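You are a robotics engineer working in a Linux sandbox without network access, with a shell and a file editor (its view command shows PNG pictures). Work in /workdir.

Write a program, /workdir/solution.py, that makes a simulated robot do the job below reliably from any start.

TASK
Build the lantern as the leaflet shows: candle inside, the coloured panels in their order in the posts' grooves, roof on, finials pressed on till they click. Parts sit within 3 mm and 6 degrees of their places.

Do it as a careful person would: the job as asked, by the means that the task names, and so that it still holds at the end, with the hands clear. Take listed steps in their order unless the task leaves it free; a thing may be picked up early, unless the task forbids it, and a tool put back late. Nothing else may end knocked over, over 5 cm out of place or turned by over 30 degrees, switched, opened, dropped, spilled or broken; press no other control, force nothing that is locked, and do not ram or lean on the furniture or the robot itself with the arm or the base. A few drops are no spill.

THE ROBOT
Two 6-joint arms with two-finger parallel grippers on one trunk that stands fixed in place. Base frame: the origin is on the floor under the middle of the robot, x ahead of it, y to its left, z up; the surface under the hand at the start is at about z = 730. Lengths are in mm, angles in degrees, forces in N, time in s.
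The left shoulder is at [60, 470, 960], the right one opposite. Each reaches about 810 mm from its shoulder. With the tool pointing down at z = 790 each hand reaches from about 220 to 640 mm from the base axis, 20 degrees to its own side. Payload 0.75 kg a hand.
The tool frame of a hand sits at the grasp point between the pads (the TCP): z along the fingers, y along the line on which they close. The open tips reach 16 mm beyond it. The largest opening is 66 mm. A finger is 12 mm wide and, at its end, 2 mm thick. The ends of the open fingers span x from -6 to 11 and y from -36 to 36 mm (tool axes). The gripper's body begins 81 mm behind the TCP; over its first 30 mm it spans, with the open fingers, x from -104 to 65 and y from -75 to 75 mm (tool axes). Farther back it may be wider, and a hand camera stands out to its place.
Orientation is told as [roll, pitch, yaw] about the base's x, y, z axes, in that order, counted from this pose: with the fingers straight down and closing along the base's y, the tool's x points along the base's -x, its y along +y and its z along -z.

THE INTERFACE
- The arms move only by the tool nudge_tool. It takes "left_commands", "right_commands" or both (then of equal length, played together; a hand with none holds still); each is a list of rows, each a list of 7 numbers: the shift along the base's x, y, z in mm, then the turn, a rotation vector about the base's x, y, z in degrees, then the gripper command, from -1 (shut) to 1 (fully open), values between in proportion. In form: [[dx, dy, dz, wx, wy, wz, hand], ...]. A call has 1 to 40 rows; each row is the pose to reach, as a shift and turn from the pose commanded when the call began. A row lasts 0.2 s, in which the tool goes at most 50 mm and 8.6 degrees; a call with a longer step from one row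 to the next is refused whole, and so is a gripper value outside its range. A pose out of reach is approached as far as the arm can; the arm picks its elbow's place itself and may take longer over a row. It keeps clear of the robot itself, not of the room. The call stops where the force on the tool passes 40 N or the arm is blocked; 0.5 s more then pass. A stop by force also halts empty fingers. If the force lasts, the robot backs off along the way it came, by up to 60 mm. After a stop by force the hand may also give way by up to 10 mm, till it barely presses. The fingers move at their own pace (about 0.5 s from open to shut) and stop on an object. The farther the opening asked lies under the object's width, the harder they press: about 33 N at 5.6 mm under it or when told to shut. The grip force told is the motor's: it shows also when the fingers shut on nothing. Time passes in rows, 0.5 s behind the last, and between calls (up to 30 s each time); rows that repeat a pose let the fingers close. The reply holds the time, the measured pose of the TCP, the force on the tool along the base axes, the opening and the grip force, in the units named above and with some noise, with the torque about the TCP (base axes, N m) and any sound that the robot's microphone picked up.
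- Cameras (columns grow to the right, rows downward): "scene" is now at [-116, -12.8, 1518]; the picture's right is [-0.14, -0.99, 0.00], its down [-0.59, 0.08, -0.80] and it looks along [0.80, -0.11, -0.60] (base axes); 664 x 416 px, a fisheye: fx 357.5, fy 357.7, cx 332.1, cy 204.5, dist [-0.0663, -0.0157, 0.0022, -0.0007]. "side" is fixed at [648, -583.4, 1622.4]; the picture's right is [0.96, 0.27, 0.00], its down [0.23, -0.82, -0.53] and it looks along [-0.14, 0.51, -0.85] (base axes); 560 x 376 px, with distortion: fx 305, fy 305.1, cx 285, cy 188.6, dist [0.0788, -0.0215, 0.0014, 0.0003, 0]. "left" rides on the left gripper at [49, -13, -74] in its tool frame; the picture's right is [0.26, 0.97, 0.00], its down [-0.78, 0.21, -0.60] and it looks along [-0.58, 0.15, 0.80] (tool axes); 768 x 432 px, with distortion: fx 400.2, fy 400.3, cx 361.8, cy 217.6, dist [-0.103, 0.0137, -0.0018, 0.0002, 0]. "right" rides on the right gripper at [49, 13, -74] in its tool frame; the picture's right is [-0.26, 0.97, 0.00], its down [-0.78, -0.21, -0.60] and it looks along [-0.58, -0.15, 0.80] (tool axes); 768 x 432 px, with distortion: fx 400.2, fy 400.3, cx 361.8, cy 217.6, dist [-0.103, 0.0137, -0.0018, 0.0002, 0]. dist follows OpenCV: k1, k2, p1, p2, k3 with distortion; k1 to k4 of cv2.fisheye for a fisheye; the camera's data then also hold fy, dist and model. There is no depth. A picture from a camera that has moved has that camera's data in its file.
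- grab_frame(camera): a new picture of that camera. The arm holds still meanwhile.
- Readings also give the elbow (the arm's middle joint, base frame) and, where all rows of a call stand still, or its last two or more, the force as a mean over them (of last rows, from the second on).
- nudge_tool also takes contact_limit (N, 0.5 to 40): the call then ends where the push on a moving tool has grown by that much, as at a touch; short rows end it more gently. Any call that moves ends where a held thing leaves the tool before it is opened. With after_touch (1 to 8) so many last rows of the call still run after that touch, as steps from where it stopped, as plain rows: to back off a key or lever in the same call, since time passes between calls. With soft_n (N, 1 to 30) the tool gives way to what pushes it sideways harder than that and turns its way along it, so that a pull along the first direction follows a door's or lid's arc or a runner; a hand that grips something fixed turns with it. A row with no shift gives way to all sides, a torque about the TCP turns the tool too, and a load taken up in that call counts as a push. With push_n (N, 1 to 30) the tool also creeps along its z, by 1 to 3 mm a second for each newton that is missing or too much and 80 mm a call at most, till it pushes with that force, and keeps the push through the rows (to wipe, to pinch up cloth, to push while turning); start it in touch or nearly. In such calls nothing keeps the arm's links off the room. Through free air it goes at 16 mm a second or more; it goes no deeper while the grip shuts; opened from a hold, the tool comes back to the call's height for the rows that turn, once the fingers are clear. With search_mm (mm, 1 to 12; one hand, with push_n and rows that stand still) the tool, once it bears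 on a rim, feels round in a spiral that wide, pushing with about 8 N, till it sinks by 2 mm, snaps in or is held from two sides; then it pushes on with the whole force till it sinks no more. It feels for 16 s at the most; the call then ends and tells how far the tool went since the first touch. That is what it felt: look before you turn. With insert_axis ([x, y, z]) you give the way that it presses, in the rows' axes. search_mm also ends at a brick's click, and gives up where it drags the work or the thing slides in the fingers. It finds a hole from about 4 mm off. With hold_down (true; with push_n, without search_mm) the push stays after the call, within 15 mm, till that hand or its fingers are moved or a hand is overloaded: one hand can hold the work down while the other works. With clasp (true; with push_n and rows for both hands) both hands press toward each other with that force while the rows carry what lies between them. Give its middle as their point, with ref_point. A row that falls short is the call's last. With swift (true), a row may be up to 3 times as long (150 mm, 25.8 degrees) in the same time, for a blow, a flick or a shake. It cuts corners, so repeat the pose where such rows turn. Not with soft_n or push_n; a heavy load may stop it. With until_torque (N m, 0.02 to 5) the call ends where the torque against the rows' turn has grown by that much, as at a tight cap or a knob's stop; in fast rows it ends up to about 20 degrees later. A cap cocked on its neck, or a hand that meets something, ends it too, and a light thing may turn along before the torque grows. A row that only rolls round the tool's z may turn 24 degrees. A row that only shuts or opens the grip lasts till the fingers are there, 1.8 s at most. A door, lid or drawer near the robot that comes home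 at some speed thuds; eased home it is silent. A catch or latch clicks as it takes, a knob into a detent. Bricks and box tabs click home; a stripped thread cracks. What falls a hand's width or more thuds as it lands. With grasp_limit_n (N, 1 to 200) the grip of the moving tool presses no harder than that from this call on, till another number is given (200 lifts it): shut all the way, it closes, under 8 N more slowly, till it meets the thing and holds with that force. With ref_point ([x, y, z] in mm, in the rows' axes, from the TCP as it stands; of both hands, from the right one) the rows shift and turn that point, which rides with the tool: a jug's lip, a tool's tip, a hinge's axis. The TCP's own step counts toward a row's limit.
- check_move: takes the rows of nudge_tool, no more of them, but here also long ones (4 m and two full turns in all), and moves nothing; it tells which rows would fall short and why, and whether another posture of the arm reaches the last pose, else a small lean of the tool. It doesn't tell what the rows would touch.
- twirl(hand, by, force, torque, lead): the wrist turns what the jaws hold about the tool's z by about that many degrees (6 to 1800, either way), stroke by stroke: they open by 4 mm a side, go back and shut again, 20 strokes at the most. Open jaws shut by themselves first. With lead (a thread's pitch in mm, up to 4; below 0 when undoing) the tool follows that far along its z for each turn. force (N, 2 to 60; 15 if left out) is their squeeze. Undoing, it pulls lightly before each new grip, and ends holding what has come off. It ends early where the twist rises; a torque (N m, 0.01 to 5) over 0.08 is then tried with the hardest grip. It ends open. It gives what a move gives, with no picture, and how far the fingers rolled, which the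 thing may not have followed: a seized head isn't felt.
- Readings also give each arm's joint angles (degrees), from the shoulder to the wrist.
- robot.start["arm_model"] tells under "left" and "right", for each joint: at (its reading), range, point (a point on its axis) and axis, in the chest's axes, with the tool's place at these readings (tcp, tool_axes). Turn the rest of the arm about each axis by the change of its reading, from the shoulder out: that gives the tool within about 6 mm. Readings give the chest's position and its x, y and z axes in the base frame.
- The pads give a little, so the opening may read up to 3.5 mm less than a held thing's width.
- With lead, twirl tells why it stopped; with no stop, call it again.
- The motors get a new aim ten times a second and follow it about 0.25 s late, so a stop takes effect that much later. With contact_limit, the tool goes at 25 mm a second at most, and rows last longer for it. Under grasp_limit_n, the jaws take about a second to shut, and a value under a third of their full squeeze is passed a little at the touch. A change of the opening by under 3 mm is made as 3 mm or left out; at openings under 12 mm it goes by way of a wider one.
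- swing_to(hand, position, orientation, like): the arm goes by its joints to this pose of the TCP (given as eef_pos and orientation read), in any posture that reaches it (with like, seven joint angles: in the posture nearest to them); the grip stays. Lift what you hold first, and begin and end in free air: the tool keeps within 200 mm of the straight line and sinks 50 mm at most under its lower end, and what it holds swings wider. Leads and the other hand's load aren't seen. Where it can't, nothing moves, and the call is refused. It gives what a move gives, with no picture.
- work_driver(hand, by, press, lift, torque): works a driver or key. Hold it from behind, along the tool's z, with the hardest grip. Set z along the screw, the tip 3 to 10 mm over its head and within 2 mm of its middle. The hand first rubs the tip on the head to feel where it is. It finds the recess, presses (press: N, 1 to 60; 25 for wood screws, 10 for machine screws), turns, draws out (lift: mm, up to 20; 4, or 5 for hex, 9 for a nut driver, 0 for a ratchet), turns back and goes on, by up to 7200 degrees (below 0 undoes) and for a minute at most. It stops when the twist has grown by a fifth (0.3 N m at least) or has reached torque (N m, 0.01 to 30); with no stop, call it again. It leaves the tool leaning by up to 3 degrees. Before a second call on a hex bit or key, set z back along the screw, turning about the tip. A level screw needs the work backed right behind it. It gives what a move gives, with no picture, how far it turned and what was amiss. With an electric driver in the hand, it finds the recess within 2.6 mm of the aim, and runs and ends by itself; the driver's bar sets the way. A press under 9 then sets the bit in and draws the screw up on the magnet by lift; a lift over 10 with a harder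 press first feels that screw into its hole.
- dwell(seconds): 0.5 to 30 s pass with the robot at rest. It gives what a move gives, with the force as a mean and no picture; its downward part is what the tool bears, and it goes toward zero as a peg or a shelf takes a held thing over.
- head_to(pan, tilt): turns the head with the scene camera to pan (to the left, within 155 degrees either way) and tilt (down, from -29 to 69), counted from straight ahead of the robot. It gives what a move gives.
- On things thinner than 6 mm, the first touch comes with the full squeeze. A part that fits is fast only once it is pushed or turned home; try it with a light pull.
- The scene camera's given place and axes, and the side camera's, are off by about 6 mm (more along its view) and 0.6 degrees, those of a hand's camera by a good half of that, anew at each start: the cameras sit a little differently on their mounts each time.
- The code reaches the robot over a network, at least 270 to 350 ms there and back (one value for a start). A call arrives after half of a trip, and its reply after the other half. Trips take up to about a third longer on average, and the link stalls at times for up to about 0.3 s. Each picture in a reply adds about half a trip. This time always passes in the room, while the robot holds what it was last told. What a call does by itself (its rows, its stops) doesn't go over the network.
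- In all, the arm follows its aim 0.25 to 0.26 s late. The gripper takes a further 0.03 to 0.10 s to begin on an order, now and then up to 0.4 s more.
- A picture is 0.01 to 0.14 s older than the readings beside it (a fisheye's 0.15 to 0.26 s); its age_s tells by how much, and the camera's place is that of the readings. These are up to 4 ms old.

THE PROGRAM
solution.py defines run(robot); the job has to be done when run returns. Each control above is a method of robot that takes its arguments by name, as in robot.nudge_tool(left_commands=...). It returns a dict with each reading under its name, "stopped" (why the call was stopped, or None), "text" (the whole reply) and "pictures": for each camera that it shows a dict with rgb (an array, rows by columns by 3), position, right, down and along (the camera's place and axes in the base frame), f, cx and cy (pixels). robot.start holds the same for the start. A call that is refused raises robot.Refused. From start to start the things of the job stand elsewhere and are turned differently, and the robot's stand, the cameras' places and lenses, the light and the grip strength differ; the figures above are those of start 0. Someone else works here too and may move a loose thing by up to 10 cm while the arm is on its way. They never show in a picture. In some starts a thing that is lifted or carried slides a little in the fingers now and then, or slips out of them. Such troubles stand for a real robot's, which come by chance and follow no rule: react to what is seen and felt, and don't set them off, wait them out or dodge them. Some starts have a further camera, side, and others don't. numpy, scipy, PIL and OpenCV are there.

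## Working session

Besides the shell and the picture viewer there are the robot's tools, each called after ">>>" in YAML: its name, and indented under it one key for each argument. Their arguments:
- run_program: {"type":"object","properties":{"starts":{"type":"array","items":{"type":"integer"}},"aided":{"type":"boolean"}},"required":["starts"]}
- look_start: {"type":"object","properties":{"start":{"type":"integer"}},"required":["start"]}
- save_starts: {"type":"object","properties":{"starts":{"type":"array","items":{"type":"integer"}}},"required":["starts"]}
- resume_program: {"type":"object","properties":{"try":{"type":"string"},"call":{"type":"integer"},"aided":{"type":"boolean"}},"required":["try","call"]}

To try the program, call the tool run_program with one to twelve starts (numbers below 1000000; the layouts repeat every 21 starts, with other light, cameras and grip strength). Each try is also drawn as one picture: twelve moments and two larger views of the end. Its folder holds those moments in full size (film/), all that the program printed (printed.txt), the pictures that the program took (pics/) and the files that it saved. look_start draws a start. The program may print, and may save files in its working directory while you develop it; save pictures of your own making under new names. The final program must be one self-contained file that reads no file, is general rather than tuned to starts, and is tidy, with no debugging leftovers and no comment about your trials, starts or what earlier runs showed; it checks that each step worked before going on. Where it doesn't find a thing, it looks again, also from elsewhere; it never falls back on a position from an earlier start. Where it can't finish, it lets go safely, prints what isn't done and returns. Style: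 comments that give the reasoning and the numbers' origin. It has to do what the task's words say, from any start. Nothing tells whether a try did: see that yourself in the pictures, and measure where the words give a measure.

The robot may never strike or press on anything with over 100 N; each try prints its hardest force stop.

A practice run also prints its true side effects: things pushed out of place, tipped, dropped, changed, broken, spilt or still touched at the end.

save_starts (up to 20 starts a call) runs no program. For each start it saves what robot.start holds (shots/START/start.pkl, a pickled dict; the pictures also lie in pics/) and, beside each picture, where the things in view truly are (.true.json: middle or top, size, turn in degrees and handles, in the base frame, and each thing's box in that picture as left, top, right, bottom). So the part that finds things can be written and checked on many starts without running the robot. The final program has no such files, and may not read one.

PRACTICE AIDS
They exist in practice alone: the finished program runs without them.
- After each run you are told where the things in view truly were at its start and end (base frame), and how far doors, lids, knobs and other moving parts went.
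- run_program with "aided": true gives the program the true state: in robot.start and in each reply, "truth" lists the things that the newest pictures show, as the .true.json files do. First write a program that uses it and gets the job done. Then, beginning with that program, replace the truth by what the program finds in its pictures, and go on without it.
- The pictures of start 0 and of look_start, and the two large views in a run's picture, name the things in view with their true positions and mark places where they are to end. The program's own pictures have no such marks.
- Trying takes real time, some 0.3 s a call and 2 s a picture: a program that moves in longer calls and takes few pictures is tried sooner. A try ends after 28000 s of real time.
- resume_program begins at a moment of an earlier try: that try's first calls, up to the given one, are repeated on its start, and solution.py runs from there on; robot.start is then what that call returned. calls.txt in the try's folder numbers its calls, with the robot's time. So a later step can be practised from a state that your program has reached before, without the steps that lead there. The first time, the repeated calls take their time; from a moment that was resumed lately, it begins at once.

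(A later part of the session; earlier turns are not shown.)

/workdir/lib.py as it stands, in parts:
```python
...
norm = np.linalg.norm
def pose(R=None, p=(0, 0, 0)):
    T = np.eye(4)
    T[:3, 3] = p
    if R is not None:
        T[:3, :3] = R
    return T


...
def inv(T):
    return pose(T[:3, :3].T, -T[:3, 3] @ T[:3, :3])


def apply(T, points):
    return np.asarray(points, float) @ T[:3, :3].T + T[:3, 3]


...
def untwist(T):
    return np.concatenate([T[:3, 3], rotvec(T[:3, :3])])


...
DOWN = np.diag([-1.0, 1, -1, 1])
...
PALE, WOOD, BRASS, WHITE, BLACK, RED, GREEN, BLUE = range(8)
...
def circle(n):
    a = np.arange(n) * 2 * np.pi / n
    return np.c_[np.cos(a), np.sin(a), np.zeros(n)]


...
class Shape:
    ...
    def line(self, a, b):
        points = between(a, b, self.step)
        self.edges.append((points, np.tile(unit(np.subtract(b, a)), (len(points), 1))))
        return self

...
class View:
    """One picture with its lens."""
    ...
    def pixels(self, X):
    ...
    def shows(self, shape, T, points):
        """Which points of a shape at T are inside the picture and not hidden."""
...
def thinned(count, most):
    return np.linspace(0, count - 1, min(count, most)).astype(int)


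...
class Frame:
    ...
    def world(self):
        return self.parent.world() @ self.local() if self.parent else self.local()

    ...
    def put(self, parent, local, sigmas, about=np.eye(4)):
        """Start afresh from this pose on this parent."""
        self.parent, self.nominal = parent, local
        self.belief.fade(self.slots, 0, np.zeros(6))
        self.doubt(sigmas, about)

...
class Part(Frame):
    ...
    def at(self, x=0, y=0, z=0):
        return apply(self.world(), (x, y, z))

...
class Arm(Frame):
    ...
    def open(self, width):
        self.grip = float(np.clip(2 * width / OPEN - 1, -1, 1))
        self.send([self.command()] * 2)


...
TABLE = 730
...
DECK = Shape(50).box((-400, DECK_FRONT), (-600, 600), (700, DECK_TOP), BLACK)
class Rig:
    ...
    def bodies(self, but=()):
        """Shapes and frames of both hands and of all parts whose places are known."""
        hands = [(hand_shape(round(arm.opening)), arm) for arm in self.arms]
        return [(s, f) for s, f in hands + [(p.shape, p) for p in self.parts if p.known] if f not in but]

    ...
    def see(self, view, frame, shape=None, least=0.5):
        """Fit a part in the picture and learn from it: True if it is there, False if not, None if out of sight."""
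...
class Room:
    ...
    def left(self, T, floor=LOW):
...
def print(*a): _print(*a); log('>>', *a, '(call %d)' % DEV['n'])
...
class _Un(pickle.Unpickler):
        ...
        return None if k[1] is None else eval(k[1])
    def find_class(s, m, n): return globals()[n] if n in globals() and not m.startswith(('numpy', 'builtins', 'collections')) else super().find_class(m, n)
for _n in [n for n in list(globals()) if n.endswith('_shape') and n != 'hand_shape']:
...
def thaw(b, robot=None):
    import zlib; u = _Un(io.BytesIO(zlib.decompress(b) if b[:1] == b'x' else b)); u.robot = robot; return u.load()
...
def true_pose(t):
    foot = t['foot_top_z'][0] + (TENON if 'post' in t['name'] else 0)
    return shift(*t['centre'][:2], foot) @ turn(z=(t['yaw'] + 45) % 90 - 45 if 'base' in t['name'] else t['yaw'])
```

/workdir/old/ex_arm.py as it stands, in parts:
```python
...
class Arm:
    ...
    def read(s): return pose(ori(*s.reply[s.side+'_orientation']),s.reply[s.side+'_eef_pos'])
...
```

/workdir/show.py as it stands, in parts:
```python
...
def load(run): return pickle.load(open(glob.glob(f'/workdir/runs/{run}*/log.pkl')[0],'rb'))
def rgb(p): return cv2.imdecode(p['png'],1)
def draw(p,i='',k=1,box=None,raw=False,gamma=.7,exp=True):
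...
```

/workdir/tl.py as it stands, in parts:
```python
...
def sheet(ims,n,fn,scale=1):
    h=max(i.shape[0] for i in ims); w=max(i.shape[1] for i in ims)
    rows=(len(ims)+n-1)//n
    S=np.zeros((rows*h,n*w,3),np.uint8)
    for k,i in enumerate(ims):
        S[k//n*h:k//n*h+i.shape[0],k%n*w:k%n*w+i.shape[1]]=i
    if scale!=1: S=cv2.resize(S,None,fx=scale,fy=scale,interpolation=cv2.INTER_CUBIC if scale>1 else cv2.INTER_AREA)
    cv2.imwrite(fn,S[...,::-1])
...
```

```bash
cd /workdir && cat > q.py <<'E'
from lib import *
from show import load
from builtins import print
import glob,os
# true pose of the held part relative to the read tool pose, through each carry
for f in sorted(glob.glob('runs/02[567]_start*')):
    run=os.path.basename(f); L=load(run); out=[]
    M=L['marks']
    for m,m2 in zip(M,M[1:]):
        if not m['text'].startswith('set_in'): continue
        name=m['text'][7:]; seq=[]
        side=None
        for c in L['calls']:
            if m['n']-1<=c['n']<=m['n']+8 and 'left_eef_pos' in c['r'] and c['r'].get('truth'):
                r=c['r']
                if side is None: side=min(('left','right'),key=lambda s:r[s+'_eef_pos'][2])
                T=pose(Rotation.from_euler('xyz',r[side+'_orientation'],degrees=True).as_matrix(),r[side+'_eef_pos'])@DOWN
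                P=[apply(inv(T),t['centre']) for t in r['truth'] if t['name'].endswith(name)]
                if P and min(map(norm,P))<90: seq.append(min(P,key=norm))
        if len(seq)>2:
            d=np.array(seq)-seq[0]; k=np.argmax(norm(d,axis=1))
            if norm(d[k])>5.5: out.append((m['n'],name,d[k].round()))
    big=[]
    for p in L['pics']:
        for d in p['fits']:
            pass
    print(run,out)
E
python3 q.py | cut -c1-400; grep -h -E "is not seen|did not go in|sticks|does not sit" runs/027*/dev.txt | sort | uniq -c; grep -c "   rub off" runs/027*/dev.txt
```

```text
025_start2 [(148, 'post', array([-7.,  1., -3.])), (199, 'post', array([-7.,  1., -3.])), (244, 'post', array([ 5., -6.,  4.])), (325, 'post', array([-8.,  6., -5.]))]
025_start3 [(248, 'post', array([ 3., -4., -8.])), (301, 'post', array([-4.,  6.,  5.])), (343, 'blue panel', array([-2.,  8., -5.])), (420, 'green panel', array([-6., -1.,  0.])), (488, 'yellow panel', array([0., 8., 0.])), (562, 'red panel', array([-6.,  1.,  1.]))]
026_start1 [(143, 'post', array([ 5., -6.,  0.])), (182, 'post', array([ 6., -4.,  0.])), (230, 'post', array([  4., -13.,  -6.])), (273, 'post', array([ 2., 10., 11.])), (315, 'blue panel', array([ 1., -7.,  5.])), (372, 'green panel', array([ 6., -1.,  1.])), (433, 'yellow panel', array([-2., -7.,  1.])), (665, 'finial', array([-6.,  2.,  3.])), (722, 'finial', array([-2., -7., -3.]))]
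026_start4 [(232, 'post', array([ 3., -1.,  5.]))]
026_start5 [(207, 'post', array([ 4., -3., -2.])), (251, 'post', array([-4.,  5.,  0.])), (301, 'post', array([ 5., -6., -1.])), (356, 'blue panel', array([-3.,  6., -4.])), (483, 'yellow panel', array([-2.,  6.,  0.]))]
026_start6 [(62, 'holder', array([2., 6., 3.])), (139, 'post', array([-10.,   5.,   4.])), (183, 'post', array([-8.,  1.,  4.])), (229, 'post', array([12., -7.,  3.])), (278, 'post', array([-14.,  10.,   1.])), (583, 'red panel', array([-1.,  0.,  8.])), (879, 'finial', array([-0.,  6.,  2.])), (1011, 'finial', array([5., 3., 4.])), (1072, 'finial', array([2., 5., 3.]))]
026_start7 [(65, 'holder', array([6., 4., 1.])), (151, 'post', array([-6.,  7.,  1.])), (194, 'post', array([-5.,  6.,  4.])), (237, 'post', array([  4., -11.,  -6.])), (295, 'post', array([-4., 15.,  6.])), (348, 'blue panel', array([-4., -5.,  2.])), (474, 'yellow panel', array([-4., -5., -0.])), (709, 'finial', array([ 5., -2.,  0.]))]
026_start8 [(65, 'holder', array([-2., -6., -2.])), (141, 'post', array([ 3., -8., -1.])), (183, 'post', array([ 3., -5., -1.])), (272, 'post', array([-8.,  7.,  6.])), (322, 'post', array([ 7., -9., -4.])), (372, 'blue panel', array([-7.,  9., -3.])), (440, 'green panel', array([-6., -3.,  3.])), (505, 'yellow panel', array([-4., 10.,  3.])), (565, 'red panel', array([-7.,  0.,  3.])), (631, 'roo
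027_start10 [(174, 'post', array([ 2.,  4., 16.])), (245, 'post', array([-0.,  3.,  5.])), (289, 'post', array([-1., -5., -7.])), (367, 'post', array([1., 7., 6.])), (442, 'blue panel', array([8., 2., 6.])), (530, 'green panel', array([-0.,  6., -2.])), (591, 'yellow panel', array([ 8., -3., -3.])), (658, 'red panel', array([-1., -1., 13.]))]
027_start11 [(132, 'post', array([-4.,  0., -5.])), (174, 'post', array([-6., -1., -6.])), (270, 'post', array([-4.,  3., -7.])), (313, 'blue panel', array([-1.,  6., -3.])), (675, 'finial', array([-1.,  6., -6.])), (792, 'finial', array([ 0.,  4., -4.]))]
027_start12 [(238, 'post', array([-7.,  2., -2.])), (292, 'post', array([ 6., -2., -1.])), (344, 'blue panel', array([ 0., -7.,  4.])), (481, 'yellow panel', array([-3., -7.,  1.]))]
027_start13 [(166, 'post', array([-7.,  0.,  1.])), (253, 'post', array([ 9., -1., 10.])), (331, 'post', array([-8.,  3., -4.])), (381, 'blue panel', array([ 3., -7.,  6.])), (572, 'yellow panel', array([ 1., -8.,  1.])), (641, 'red panel', array([ 6., -1., -1.])), (814, 'finial', array([3., 5., 3.])), (948, 'finial', array([0., 6., 1.]))]
027_start15 [(148, 'post', array([ 1., -7.,  3.])), (244, 'post', array([1., 6., 9.])), (300, 'post', array([ 1., -7., -2.])), (789, 'finial', array([-4.,  2.,  4.]))]
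027_start16 [(148, 'post', array([ 8., -2.,  1.])), (195, 'post', array([ 7., -1.,  2.])), (245, 'post', array([-9.,  3., -2.])), (294, 'post', array([11., -6.,  4.])), (342, 'blue panel', array([2., 7., 3.])), (459, 'yellow panel', array([4., 4., 1.])), (685, 'finial', array([-4., -4.,  2.]))]
027_start17 [(343, 'blue panel', array([-6., -2.,  1.])), (488, 'yellow panel', array([-7.,  0.,  3.])), (570, 'red panel', array([-2., -4.,  4.]))]
027_start18 [(140, 'post', array([ 5., -8.,  2.])), (186, 'post', array([ 7., -5.,  2.])), (237, 'post', array([-5.,  7.,  6.])), (290, 'post', array([ 7., -9., -0.])), (335, 'blue panel', array([ 4., 14.,  0.])), (409, 'green panel', array([-7.,  4., -1.])), (467, 'yellow panel', array([ 7., 12., -1.])), (522, 'red panel', array([-5.,  7.,  4.])), (582, 'roof', array([-7.,  4., -2.])), (689, 'fin
027_start19 [(236, 'post', array([-5.,  4.,  1.])), (282, 'post', array([ 5., -3.,  3.])), (330, 'blue panel', array([-7., -7., -5.])), (396, 'green panel', array([ 3., -7., -2.])), (465, 'yellow panel', array([-9., -4., -1.])), (526, 'red panel', array([ 3., -6., -1.])), (613, 'roof', array([ 2., -5., -2.]))]
027_start9 [(173, 'post', array([ 4., -5., -1.])), (220, 'post', array([ 6., -4., -2.])), (262, 'post', array([-3.,  7.,  7.])), (312, 'post', array([ 6., -8., -4.]))]
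runs/027_start10/dev.txt:7
runs/027_start11/dev.txt:4
runs/027_start12/dev.txt:4
runs/027_start13/dev.txt:5
runs/027_start15/dev.txt:5
runs/027_start16/dev.txt:4
runs/027_start17/dev.txt:5
runs/027_start18/dev.txt:4
runs/027_start19/dev.txt:4
runs/027_start9/dev.txt:4
```

```bash
cd /workdir && cat > q.py <<'E'
from lib import *
from show import load
from builtins import print
import glob,os
for f in sorted(glob.glob('runs/02[567]_start*')):
    run=os.path.basename(f); L=load(run); out=[]
    for p in L['pics']:
        for d in p['fits']:
            if d['name'] not in('fingers','base') and d['ok']:
                x=untwist(inv(d['expected'])@d['T'])
                if d['surprise']>3.2 or (norm(x[:3])>7 and d['name']!='post') or norm(x[3:])>5:
                    rig=thaw(p['state']); held=[q.name for q in rig.parts if q.parent in rig.arms]
                    if d['name'] in held: out.append((p['i'],d['name'][:6],round(d['found'],2),round(float(d['surprise']),1),x.round().astype(int).tolist()))
    print(run,out)
E
python3 q.py | cut -c1-420
```

```text
025_start2 [(25, 'candle', 0.95, 4.2, [1, -1, 2, 0, 0, 0]), (50, 'post', 0.88, 3.2, [0, 1, -1, 1, 0, 0])]
025_start3 [(79, 'blue p', 0.81, 3.3, [0, 0, 0, -1, 0, 0])]
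026_start1 [(71, 'post', 0.84, 3.3, [0, 0, 0, -1, 0, 0]), (93, 'green ', 0.81, 3.3, [1, 0, 0, 0, 0, 1]), (151, 'finial', 0.79, 3.2, [0, 0, 0, -1, -1, 0]), (173, 'finial', 0.74, 3.4, [0, 0, 0, -1, 0, 0])]
026_start4 [(44, 'post', 0.81, 4.8, [0, 4, 0, 2, 0, 1]), (99, 'blue p', 0.75, 4.5, [-1, 1, 0, 0, -1, -1]), (110, 'green ', 0.78, 3.2, [1, 1, 0, -1, 0, 1]), (179, 'finial', 0.88, 3.5, [0, 0, 0, -1, -2, 0]), (188, 'finial', 0.56, 3.7, [1, 1, 7, -1, 1, 0]), (191, 'finial', 0.82, 1.5, [0, -1, -7, 1, 0, 0])]
026_start5 [(24, 'candle', 0.76, 3.4, [0, 0, 0, -1, 1, 0]), (81, 'blue p', 0.8, 3.9, [1, 1, 0, -1, 0, 0]), (160, 'finial', 0.82, 3.4, [0, 0, 0, 0, 0, 0])]
026_start6 [(91, 'green ', 0.76, 4.4, [12, 0, 1, 0, -7, 0]), (94, 'green ', 0.77, 2.9, [28, 0, 3, 0, -15, 0]), (95, 'green ', 0.75, 4.2, [10, 0, 0, 0, -5, 0]), (122, 'red pa', 0.84, 3.3, [0, 0, -7, 0, -1, -1]), (153, 'red pa', 0.76, 2.0, [18, 0, 2, -1, -11, 0]), (174, 'roof', 0.65, 4.0, [1, 5, 1, 6, -1, 0]), (210, 'finial', 0.84, 4.4, [1, 1, 0, 0, 0, 0])]
026_start7 [(24, 'candle', 0.79, 3.3, [0, 0, 0, -1, -1, 0]), (26, 'candle', 0.78, 3.2, [0, 0, 0, 0, 0, 0]), (151, 'finial', 0.9, 5.0, [0, 0, 1, -1, 1, 0]), (155, 'finial', 0.83, 3.5, [0, 0, 0, 0, 0, 0])]
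026_start8 [(15, 'holder', 0.84, 3.7, [0, 0, 0, 1, 0, 0]), (44, 'post', 0.69, 4.0, [0, -3, 1, -2, 0, -1]), (84, 'post', 0.91, 4.7, [1, 1, 0, 0, -1, 0]), (162, 'finial', 0.87, 4.8, [0, 0, 1, -1, 1, 0])]
027_start10 [(47, 'post', 0.76, 5.0, [0, 4, 7, 3, 0, 0]), (50, 'post', 0.88, 4.8, [-1, 0, 1, 1, 0, 0]), (141, 'red pa', 0.85, 2.3, [2, 1, -11, 0, 0, -1]), (144, 'red pa', 0.89, 3.6, [1, 2, 0, 0, 0, 1]), (152, 'roof', 0.77, 4.7, [1, -2, -2, 0, 0, -3]), (183, 'finial', 0.89, 3.6, [-3, 5, 0, 15, 10, 1]), (185, 'finial', 0.69, 3.5, [-1, 1, -3, 1, 1, 0])]
027_start11 [(24, 'candle', 0.79, 3.5, [0, 0, 0, 0, -1, 0]), (122, 'roof', 0.84, 3.5, [0, -1, -3, 0, 0, -2]), (138, 'finial', 0.78, 4.8, [0, 0, 1, -2, 1, 0])]
027_start12 [(132, 'finial', 0.79, 3.4, [0, 0, 0, 1, -1, 0])]
027_start13 [(27, 'candle', 0.83, 3.3, [0, 0, 0, 0, 1, 0]), (66, 'post', 0.78, 4.3, [0, 0, 1, 0, 0, 0]), (163, 'finial', 0.9, 3.3, [0, 0, 0, 0, 1, 0])]
027_start15 [(72, 'post', 0.76, 3.2, [0, 0, 1, 0, -1, 0]), (89, 'blue p', 0.73, 3.6, [0, 1, -1, 0, -1, -1]), (128, 'red pa', 0.9, 3.9, [0, 0, 0, 0, 0, 1])]
027_start16 [(24, 'candle', 0.78, 3.5, [0, 0, 0, -1, 0, 0]), (92, 'green ', 0.78, 3.5, [1, 1, 0, 0, 0, 1]), (146, 'finial', 0.83, 4.4, [0, 0, 2, 1, 0, 0])]
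027_start17 [(113, 'yellow', 0.94, 3.9, [-2, 1, -2, 0, -1, 0]), (129, 'red pa', 0.8, 3.4, [1, 0, 1, 0, -1, 1]), (161, 'finial', 0.86, 1.8, [0, -1, -9, 0, 0, 0])]
027_start18 [(81, 'blue p', 0.86, 3.2, [0, 1, 0, -1, 0, 0]), (116, 'red pa', 0.84, 4.5, [1, 1, 1, -1, -1, 1]), (156, 'finial', 0.87, 3.9, [1, 0, 1, -1, -1, 0])]
027_start19 [(24, 'candle', 0.7, 3.5, [0, 0, 0, 1, 0, 0]), (103, 'yellow', 0.83, 3.2, [-5, 1, -2, 0, 0, 0]), (150, 'finial', 0.85, 4.3, [1, 0, 1, -1, 0, 0])]
027_start9 [(87, 'blue p', 0.81, 3.6, [-1, 1, 0, 0, 0, -1]), (164, 'finial', 0.86, 3.7, [0, 0, 0, -1, 0, 0]), (170, 'finial', 0.85, 3.2, [0, 0, 0, -1, 0, 0]), (192, 'finial', 0.81, 4.2, [0, 0, 0, -1, 0, 0])]
```

```bash
cd /workdir && cat > q.py <<'E'
from lib import *
from show import load
from builtins import print
def trace(run,name,a,b):
    L=load(run); print(run,name); side=None
    for c in L['calls']:
        if a<=c['n']<=b and 'left_eef_pos' in c['r']:
            r=c['r']
            if side is None: side=min(('left','right'),key=lambda s:r[s+'_eef_pos'][2])
            T=pose(Rotation.from_euler('xyz',r[side+'_orientation'],degrees=True).as_matrix(),r[side+'_eef_pos'])@DOWN
            P=[(apply(inv(T),t['centre']).round(),t['centre'],t['tilt']) for t in r['truth'] if t['name'].endswith(name)]
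            print('  ',c['n'],list(c['kw'])[0][:5],len(list(c['kw'].values())[0]),r[side+'_eef_pos'],r[side+'_opening'],r[side+'_contact_force'],P and min(P,key=lambda p:norm(p[0])),r.get('heard') or '')
trace('027_start10','post',172,180)
trace('027_start10','red panel',656,666)
L=load('027_start17'); n=L['pics'][161]['n']; trace('027_start17','finial',n-9,n+3)
L=load('026_start6'); n=L['pics'][91]['n']; trace('026_start6','green panel',n-9,L['pics'][95]['n'])
E
python3 q.py | cut -c1-220;
```

```text
027_start10 post
   172 left_ 1 [595.0, 249.4, 858.3] 39.7 [-11.2, 6.1, -0.6] (array([11.,  2., 45.]), [593.0, 253.0, 812.0], 0) 
   173 left_ 2 [594.7, 248.2, 858.5] 17.0 [-11.6, 5.0, -0.3] (array([10.,  3., 44.]), [593.0, 252.0, 813.0], 1) 
   174 left_ 9 [593.3, 248.6, 881.4] 17.0 [-1.4, 0.5, -4.8] (array([10.,  2., 45.]), [592.0, 252.0, 835.0], 0) 
   175 left_ 26 [264.3, 29.3, 904.9] 17.0 [1.5, -2.0, 2.7] (array([12.,  7., 60.]), [266.0, 35.0, 844.0], 3) 
   176 right 20 [263.8, 30.0, 902.2] 17.0 [0.3, 0.4, 1.0] (array([13.,  7., 60.]), [265.0, 36.0, 841.0], 2) 
   179 left_ 5 [265.9, 33.8, 886.3] 17.0 [-0.3, -2.0, 5.5] (array([13.,  6., 60.]), [265.0, 39.0, 825.0], 0) 
   180 left_ 1 [265.4, 33.0, 886.3] 17.0 [4.0, -6.2, 12.5] (array([12.,  7., 60.]), [265.0, 39.0, 825.0], 1) 
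027_start10 red panel
   656 right 3 [573.5, -276.5, 842.8] 26.0 [-8.8, -3.3, -0.8] (array([ 1.,  0., 51.]), [577.0, -281.0, 792.0], 3) 
   657 right 2 [574.4, -276.4, 842.8] 2.7 [-0.7, -0.4, 3.1] (array([ 1.,  2., 51.]), [576.0, -281.0, 792.0], 3) 
   658 right 9 [572.0, -278.2, 864.5] 2.7 [-1.4, -0.2, -5.1] (array([-0.,  2., 64.]), [574.0, -283.0, 801.0], 3) 
   659 right 23 [260.4, 4.8, 1016.2] 2.7 [6.1, 14.1, 3.6] (array([ 3.,  6., 60.]), [259.0, 1.0, 956.0], 1) 
   660 left_ 20 [259.7, 4.8, 1017.3] 2.7 [3.7, 7.7, 0.7] (array([ 3.,  6., 60.]), [258.0, 1.0, 957.0], 1) 
   662 right 3 [262.0, 1.8, 1013.3] 2.7 [-4.5, -10.5, -5.3] (array([ 3.,  7., 60.]), [259.0, -3.0, 953.0], 0) 
   664 right 2 [262.7, 3.7, 1011.6] 2.7 [0.9, 3.4, 3.8] (array([ 3.,  7., 60.]), [260.0, -1.0, 951.0], 1) 
   665 right 1 [262.3, 2.4, 1007.1] 2.7 [2.6, 6.1, 2.7] (array([ 2.,  6., 61.]), [260.0, -2.0, 946.0], 0) 
   666 right 1 [262.1, 1.5, 1006.7] 2.7 [-3.9, -8.8, -3.5] (array([ 3.,  7., 61.]), [259.0, -4.0, 946.0], 0) 
027_start17 finial
   753 left_ 3 [269.7, -59.3, 906.9] 16.3 [-2.3, 3.8, 1.0] (array([ 2., -3., 11.]), [267.0, -60.0, 896.0], 1) 
   756 left_ 4 [269.1, -59.3, 902.2] 16.3 [5.1, -12.5, -0.1] (array([ 2., -2., 10.]), [267.0, -60.0, 892.0], 0) 
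   757 left_ 1 [269.0, -59.3, 902.4] 16.3 [1.0, -2.5, -2.9] (array([ 2., -2., 10.]), [267.0, -60.0, 892.0], 0) 
   758 left_ 1 [269.3, -59.4, 903.3] 16.3 [-1.5, 1.6, -2.8] (array([ 1., -3., 10.]), [267.0, -61.0, 893.0], 0) 
   759 left_ 2 [270.6, -60.5, 902.4] 16.3 [2.9, -10.5, 3.8] (array([ 1., -2., 10.]), [269.0, -62.0, 892.0], 1) 
   760 left_ 1 [270.2, -59.6, 902.3] 16.3 [4.1, -10.3, 2.9] (array([ 2., -3., 10.]), [268.0, -61.0, 892.0], 1) 
   763 left_ 2 [270.6, -61.4, 902.2] 16.3 [2.2, -10.0, 6.7] (array([ 1., -2., 10.]), [269.0, -63.0, 892.0], 2) 
   764 left_ 2 [270.8, -61.3, 902.5] 16.3 [1.7, -3.5, 0.3] (array([ 1., -3., 10.]), [269.0, -63.0, 892.0], 2) 
   765 left_ 2 [270.7, -61.2, 902.8] 35.1 [1.8, -5.3, -0.8] (array([ 5., -3., 10.]), [267.0, -60.0, 892.0], 0) 
026_start6 green panel
   406 right 1 [449.1, 96.2, 972.8] 65.9 [-6.3, 5.4, -0.6] (array([-87.,  13., 117.]), [366.0, -14.0, 924.0], 0) 
   407 right 1 [449.0, 95.9, 972.7] 65.9 [-5.9, 4.8, -1.8] (array([-87.,  13., 116.]), [366.0, -14.0, 924.0], 0) 
   408 right 1 [449.0, 95.9, 972.7] 65.9 [-6.1, 3.5, -0.2] (array([-87.,  11., 114.]), [366.0, -12.0, 926.0], 0) 
   409 right 1 [449.0, 95.8, 972.7] 65.9 [-6.3, 3.5, -0.5] (array([-88.,  11., 113.]), [366.0, -12.0, 927.0], 0) 
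   410 right 1 [449.0, 95.8, 972.6] 65.9 [-5.7, 3.4, 0.1] (array([-88.,  13., 113.]), [367.0, -13.0, 927.0], 0) 
   411 right 1 [449.0, 95.7, 972.6] 65.9 [-5.1, 3.4, -1.1] (array([-88.,  13., 118.]), [365.0, -15.0, 923.0], 0) 
   412 right 2 [449.0, 95.7, 972.5] 65.9 [-4.6, 2.2, 0.2] (array([-86.,  12., 118.]), [365.0, -13.0, 922.0], 2) 
   413 right 1 [449.0, 95.6, 972.4] 65.9 [-4.2, 3.5, -0.4] (array([-87.,  14., 121.]), [365.0, -16.0, 920.0], 5) 
   414 right 1 [449.0, 95.6, 972.4] 65.9 [-3.0, 2.6, -1.5] (array([-87.,  16., 126.]), [365.0, -20.0, 915.0], 6) 
   416 right 5 [448.9, 95.6, 971.8] 65.9 [-4.2, 2.1, 0.0] (array([-92.,  15., 120.]), [363.0, -20.0, 923.0], 6) 
   418 right 7 [448.9, 95.5, 971.6] 65.9 [-2.5, 1.7, -0.2] (array([-105.,   14.,   91.]), [367.0, -16.0, 954.0], 1) 
   419 right 1 [448.9, 95.5, 971.5] 65.9 [-2.9, 1.7, 1.1] (array([-106.,   14.,   93.]), [365.0, -17.0, 953.0], 1) 
   421 right 2 [448.9, 95.5, 971.3] 65.9 [-2.2, 1.7, 0.2] (array([-103.,   13.,   96.]), [365.0, -16.0, 949.0], 0) 
   422 right 1 [449.1, 95.1, 971.5] 65.9 [-3.0, 1.6, 0.3] (array([-103.,   15.,   98.]), [366.0, -18.0, 947.0], 0) 
   423 right 1 [449.1, 95.1, 971.4] 65.9 [-2.5, 0.6, 0.0] (array([-103.,   13.,   98.]), [365.0, -17.0, 947.0], 0) 
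   424 right 1 [449.1, 95.1, 971.3] 65.9 [-2.8, 1.4, 0.1] (array([-102.,   13.,   96.]), [366.0, -16.0, 948.0], 1) 
   425 right 1 [449.1, 95.1, 971.2] 65.9 [-2.5, 1.6, 0.2] (array([-103.,   15.,   95.]), [367.0, -17.0, 949.0], 1) 
   426 right 9 [449.1, 95.1, 971.0] 65.9 [-2.4, 0.7, 0.2] (array([-100.,   23.,  115.]), [367.0, -29.0, 930.0], 14) 
   428 right 13 [449.0, 95.2, 970.9] 65.9 [-2.0, 1.5, 0.8] (array([-98.,  19., 111.]), [367.0, -23.0, 933.0], 6) 
   429 right 1 [449.0, 95.2, 970.8] 65.9 [-1.2, 2.1, -1.1] (array([-97.,  18., 111.]), [366.0, -22.0, 932.0], 5) 
   430 right 1 [448.9, 95.2, 970.8] 65.9 [-2.2, 0.8, 0.4] (array([-95.,  19., 112.]), [367.0, -22.0, 930.0], 5) 
   431 right 1 [448.9, 95.2, 970.7] 65.9 [-1.2, 1.1, 0.0] (array([-95.,  18., 114.]), [366.0, -22.0, 929.0], 5) 
   432 right 1 [448.9, 95.2, 970.6] 65.9 [-2.1, 1.4, 0.4] (array([-94.,  18., 114.]), [366.0, -21.0, 928.0], 5) 
   433 right 3 [448.9, 95.2, 970.5] 65.9 [-1.2, 1.0, -0.7] (array([-94.,  17., 115.]), [365.0, -21.0, 927.0], 5) 
   434 right 1 [448.9, 95.2, 970.5] 65.9 [-1.9, 0.6, -0.7] (array([-94.,  17., 116.]), [365.0, -21.0, 926.0], 5) 
   435 right 1 [448.9, 95.2, 970.4] 65.9 [-1.3, 0.8, -0.8] (array([-93.,  17., 115.]), [366.0, -21.0, 926.0], 5) 
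   436 right 1 [448.8, 95.2, 970.0] 65.9 [-1.6, 1.3, -0.7] (array([-92.,  17., 117.]), [366.0, -21.0, 924.0], 5) 
   437 right 2 [448.8, 95.2, 970.0] 65.9 [-2.1, 1.1, 0.2] (array([-92.,  18., 119.]), [366.0, -22.0, 922.0], 5) 
   438 right 1 [448.8, 95.2, 969.9] 65.9 [-1.3, 1.0, -0.2] (array([-90.,  18., 119.]), [367.0, -21.0, 921.0], 5) 
```

```bash
cd /workdir && cat > q.py <<'E'
from show import *
ims=[]
for run in '027_start15','026_start7':
    P=load(run)['pics']
    ims+=[draw(P[i],i,.62 if i else 1,(60,100,536,368) if i==0 else None,True,1) for i in range(5)]+[np.zeros((10,10,3),np.uint8)]
sheet(ims,3,'v/a.png')
E
python3 q.py
```

```text
(no output)
```

View /workdir/v/a.png

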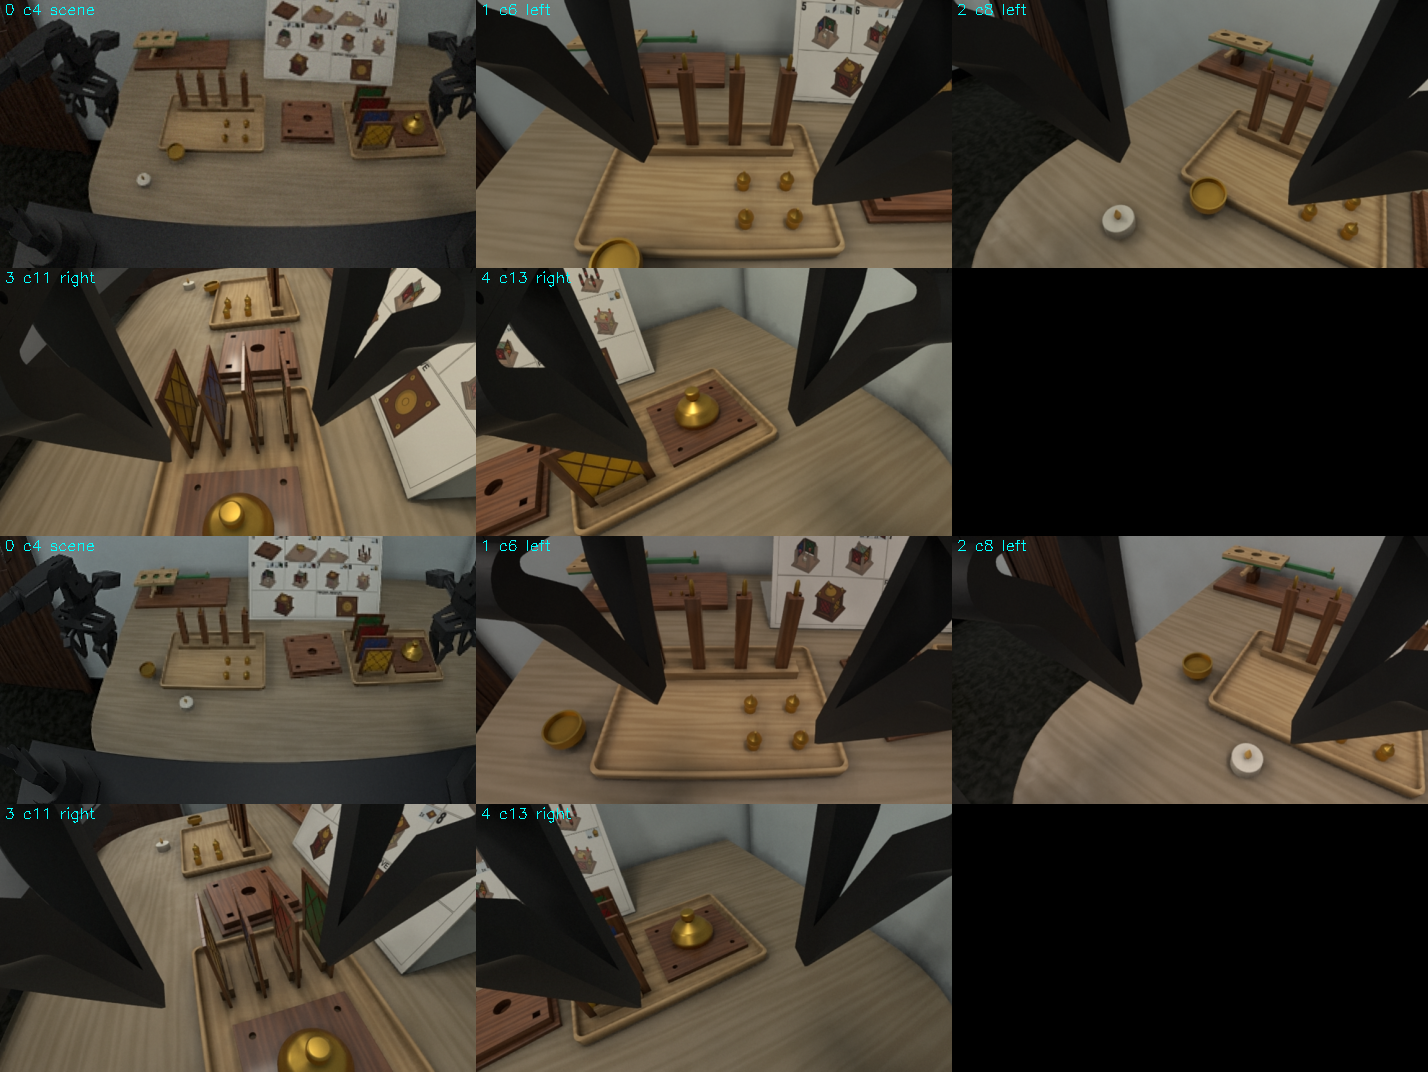

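```bash
cd /workdir && cat > det_data.py <<'E'
"collect calibrated views with truth-seeded parts -> colour samples"
from lib import *
from builtins import print
from show import load, rgb
import glob,os,tl
exec(open('x5.py').read().split('def find')[0])
def table_colour(view,eye):
    g=np.array([(x,y,TABLE) for x in range(200,660,15) for y in range(-500,400,15)],float); X=apply(eye,g); uv=view.pixels(X)
    ok=(X[:,2]>15)&(uv>3).all(1)&(uv<view.size-4).all(1); c=view.logs[uv[ok,1].astype(int),uv[ok,0].astype(int)]
    c=c[c[:,0]>np.percentile(c[:,0],90)-0.7]
    return np.median(c,0)
S=[]
for f in sorted(glob.glob('runs/02[67]_start*')):
    L=load(os.path.basename(f))
    for i,p in enumerate(L['pics'][:70]):
        if i>4 and i%3: continue
        if p['cam'][0]=='scene' and i: continue
        rig=thaw(p['state']); v=View(dict(p['meta'],rgb=rgb(p))); v.camera={'scene':rig.head,'left':rig.left.camera,'right':rig.right.camera}[p['cam'][0]]
        if i==0:
            for q in rig.parts:
                T=[t for t in p['truth'] if t['name'].endswith(q.name) and all(norm(o.at()[:2]-t['centre'][:2])>12 for o in rig.parts if o.known and o.name==q.name)]
                q.put(None,true_pose(T[0]),(.5,.5,.3,.3,.3,.5)); q.known=True
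        seen=[q for q in rig.parts if (i<5 or any(d['name']==q.name and d['ok'] for d in p['fits'])) and rig.see(v,q)]
        eye=inv(v.camera.world()); ref=table_colour(v,eye)
        for q in rig.parts if i==0 else seen:
            v.cover=[(s,eye@f.world()) for s,f in rig.bodies([q])]; T=eye@q.world()
            ok=v.shows(q.shape,T,q.shape.skin); 
            if ok.sum()<5: continue
            X=q.shape.skin[ok]; uv=v.pixels(apply(T,X)); c=v.logs[np.rint(uv[:,1]).astype(int),np.rint(uv[:,0]).astype(int)]-ref
            k=thinned(len(c),60); S+=[(i==0,q.name,q.shape.paint[ok][j],*c[j]) for j in k]
        g=np.c_[np.random.uniform(200,660,300),np.random.uniform(-500,400,300),np.full(300,733.)]
        v.cover=[(s,eye@f.world()) for s,f in rig.bodies()]+[(DECK,eye)]; ok=v.shows(DECK,eye,g); uv=v.pixels(apply(eye,g[ok]))
        S+=[(i==0,'table',PALE,*c) for c in v.logs[np.rint(uv[:,1]).astype(int),np.rint(uv[:,0]).astype(int)]-ref]
        if i<2: print(os.path.basename(f),i,ref,len(seen))
pickle.dump(S,open('col.pkl','wb'))
E
python3 det_data.py | cut -c1-80 | paste - - ; cat > q.py <<'E'
import pickle,numpy as np,cv2,tl
S=pickle.load(open('col.pkl','rb')); C=[(200,180,140),(130,60,20),(230,170,0),(150,150,255),(0,0,0),(255,0,0),(0,170,0),(0,0,255)]
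ims=[]
for scene in True,False:
    A=np.array([s[2:] for s in S if s[0]==scene]); A=A[np.random.permutation(len(A))[:14000]]
    for a,b in (2,3),(2,1),(3,1):
        im=np.full((440,440,3),255,np.uint8)
        for t in np.arange(-2,2.1,.5): k=int(220+t*110); cv2.line(im,(k,0),(k,440),(220,)*3 if t else (120,)*3); cv2.line(im,(0,k),(440,k),(220,)*3 if t else (120,)*3)
        for r in A: cv2.circle(im,(int(220+r[a]*110),int(220-r[b]*110)),1,C[int(r[0])],-1)
        ims.append(im)
    for k in 0,1,2,3,5,6,7: X=A[A[:,0]==k,1:]; print(scene,k,len(X),np.median(X,0).round(2),np.percentile(X,16,0).round(2),np.percentile(X,84,0).round(2))
tl.sheet(ims,3,'v/a.png')
E
python3 q.py
```

```text
026_start1 0 [4.76 0.31 0.35] 16	026_start1 1 [4.66 0.33 0.44] 10
026_start4 0 [4.66 0.26 0.33] 16	026_start4 1 [4.72 0.5  0.53] 10
026_start5 0 [4.69 0.25 0.31] 15	026_start5 1 [4.58 0.41 0.49] 10
026_start6 0 [4.58 0.24 0.31] 15	026_start6 1 [4.69 0.3  0.43] 9
026_start7 0 [4.57 0.15 0.28] 16	026_start7 1 [4.62 0.42 0.47] 8
026_start8 0 [4.71 0.26 0.35] 16	026_start8 1 [4.84 0.36 0.5 ] 9
027_start10 0 [4.75 0.23 0.31] 16	027_start10 1 [4.71 0.32 0.45] 9
027_start11 0 [4.73 0.25 0.32] 16	027_start11 1 [4.84 0.35 0.47] 9
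027_start12 0 [4.67 0.24 0.3 ] 16	027_start12 1 [4.72 0.39 0.48] 9
027_start13 0 [4.7  0.35 0.35] 16	027_start13 1 [4.85 0.36 0.49] 9
027_start15 0 [4.55 0.24 0.33] 16	027_start15 1 [4.68 0.36 0.51] 9
027_start16 0 [4.73 0.24 0.33] 16	027_start16 1 [4.81 0.3  0.42] 9
027_start17 0 [4.64 0.25 0.33] 16	027_start17 1 [4.73 0.31 0.42] 9
027_start18 0 [4.73 0.25 0.31] 16	027_start18 1 [4.87 0.4  0.47] 9
027_start19 0 [4.63 0.17 0.29] 15	027_start19 1 [4.7  0.23 0.4 ] 10
027_start9 0 [4.69 0.19 0.3 ] 16	027_start9 1 [4.6  0.33 0.44] 9
True 0 2742 [ 0.02 -0.   -0.  ] [-0.17 -0.03 -0.03] [0.08 0.13 0.16]
True 1 4792 [-0.65  0.44  0.22] [-0.94  0.22  0.07] [-0.29  0.6   0.4 ]
True 2 5136 [-0.38  0.29  0.55] [-0.6   0.21  0.32] [-0.15  0.42  1.03]
True 3 650 [ 0.21 -0.11 -0.11] [-0.18 -0.17 -0.18] [ 0.48 -0.03 -0.03]
True 5 221 [-1.21  1.87 -0.01] [-1.31  1.46 -0.12] [-1.1   2.11  0.15]
True 6 220 [-1.1  -0.8   0.63] [-1.18 -1.25  0.53] [-1.   -0.37  0.71]
True 7 239 [-0.9  -0.26 -0.85] [-0.98 -0.45 -0.95] [-0.81  0.12 -0.52]
False 0 3113 [ 0.01 -0.01 -0.  ] [-0.2  -0.06 -0.05] [0.1  0.11 0.15]
False 1 6613 [-0.75  0.41  0.13] [-1.15  0.18 -0.04] [-0.31  0.58  0.33]
False 2 3537 [-0.56  0.28  0.81] [-0.99  0.14  0.31] [-0.23  0.51  1.21]
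False 3 554 [ 0.04 -0.18 -0.17] [-0.26 -0.21 -0.21] [ 0.45 -0.1  -0.11]
False 5 52 [-1.    0.81  0.21] [-1.25  0.49  0.08] [-0.88  1.22  0.34]
False 6 60 [-1.04 -0.54  0.49] [-1.17 -1.02  0.3 ] [-0.86  0.04  0.58]
False 7 71 [-0.82  0.01 -0.3 ] [-0.97 -0.19 -0.68] [-0.59  0.21 -0.05]
```

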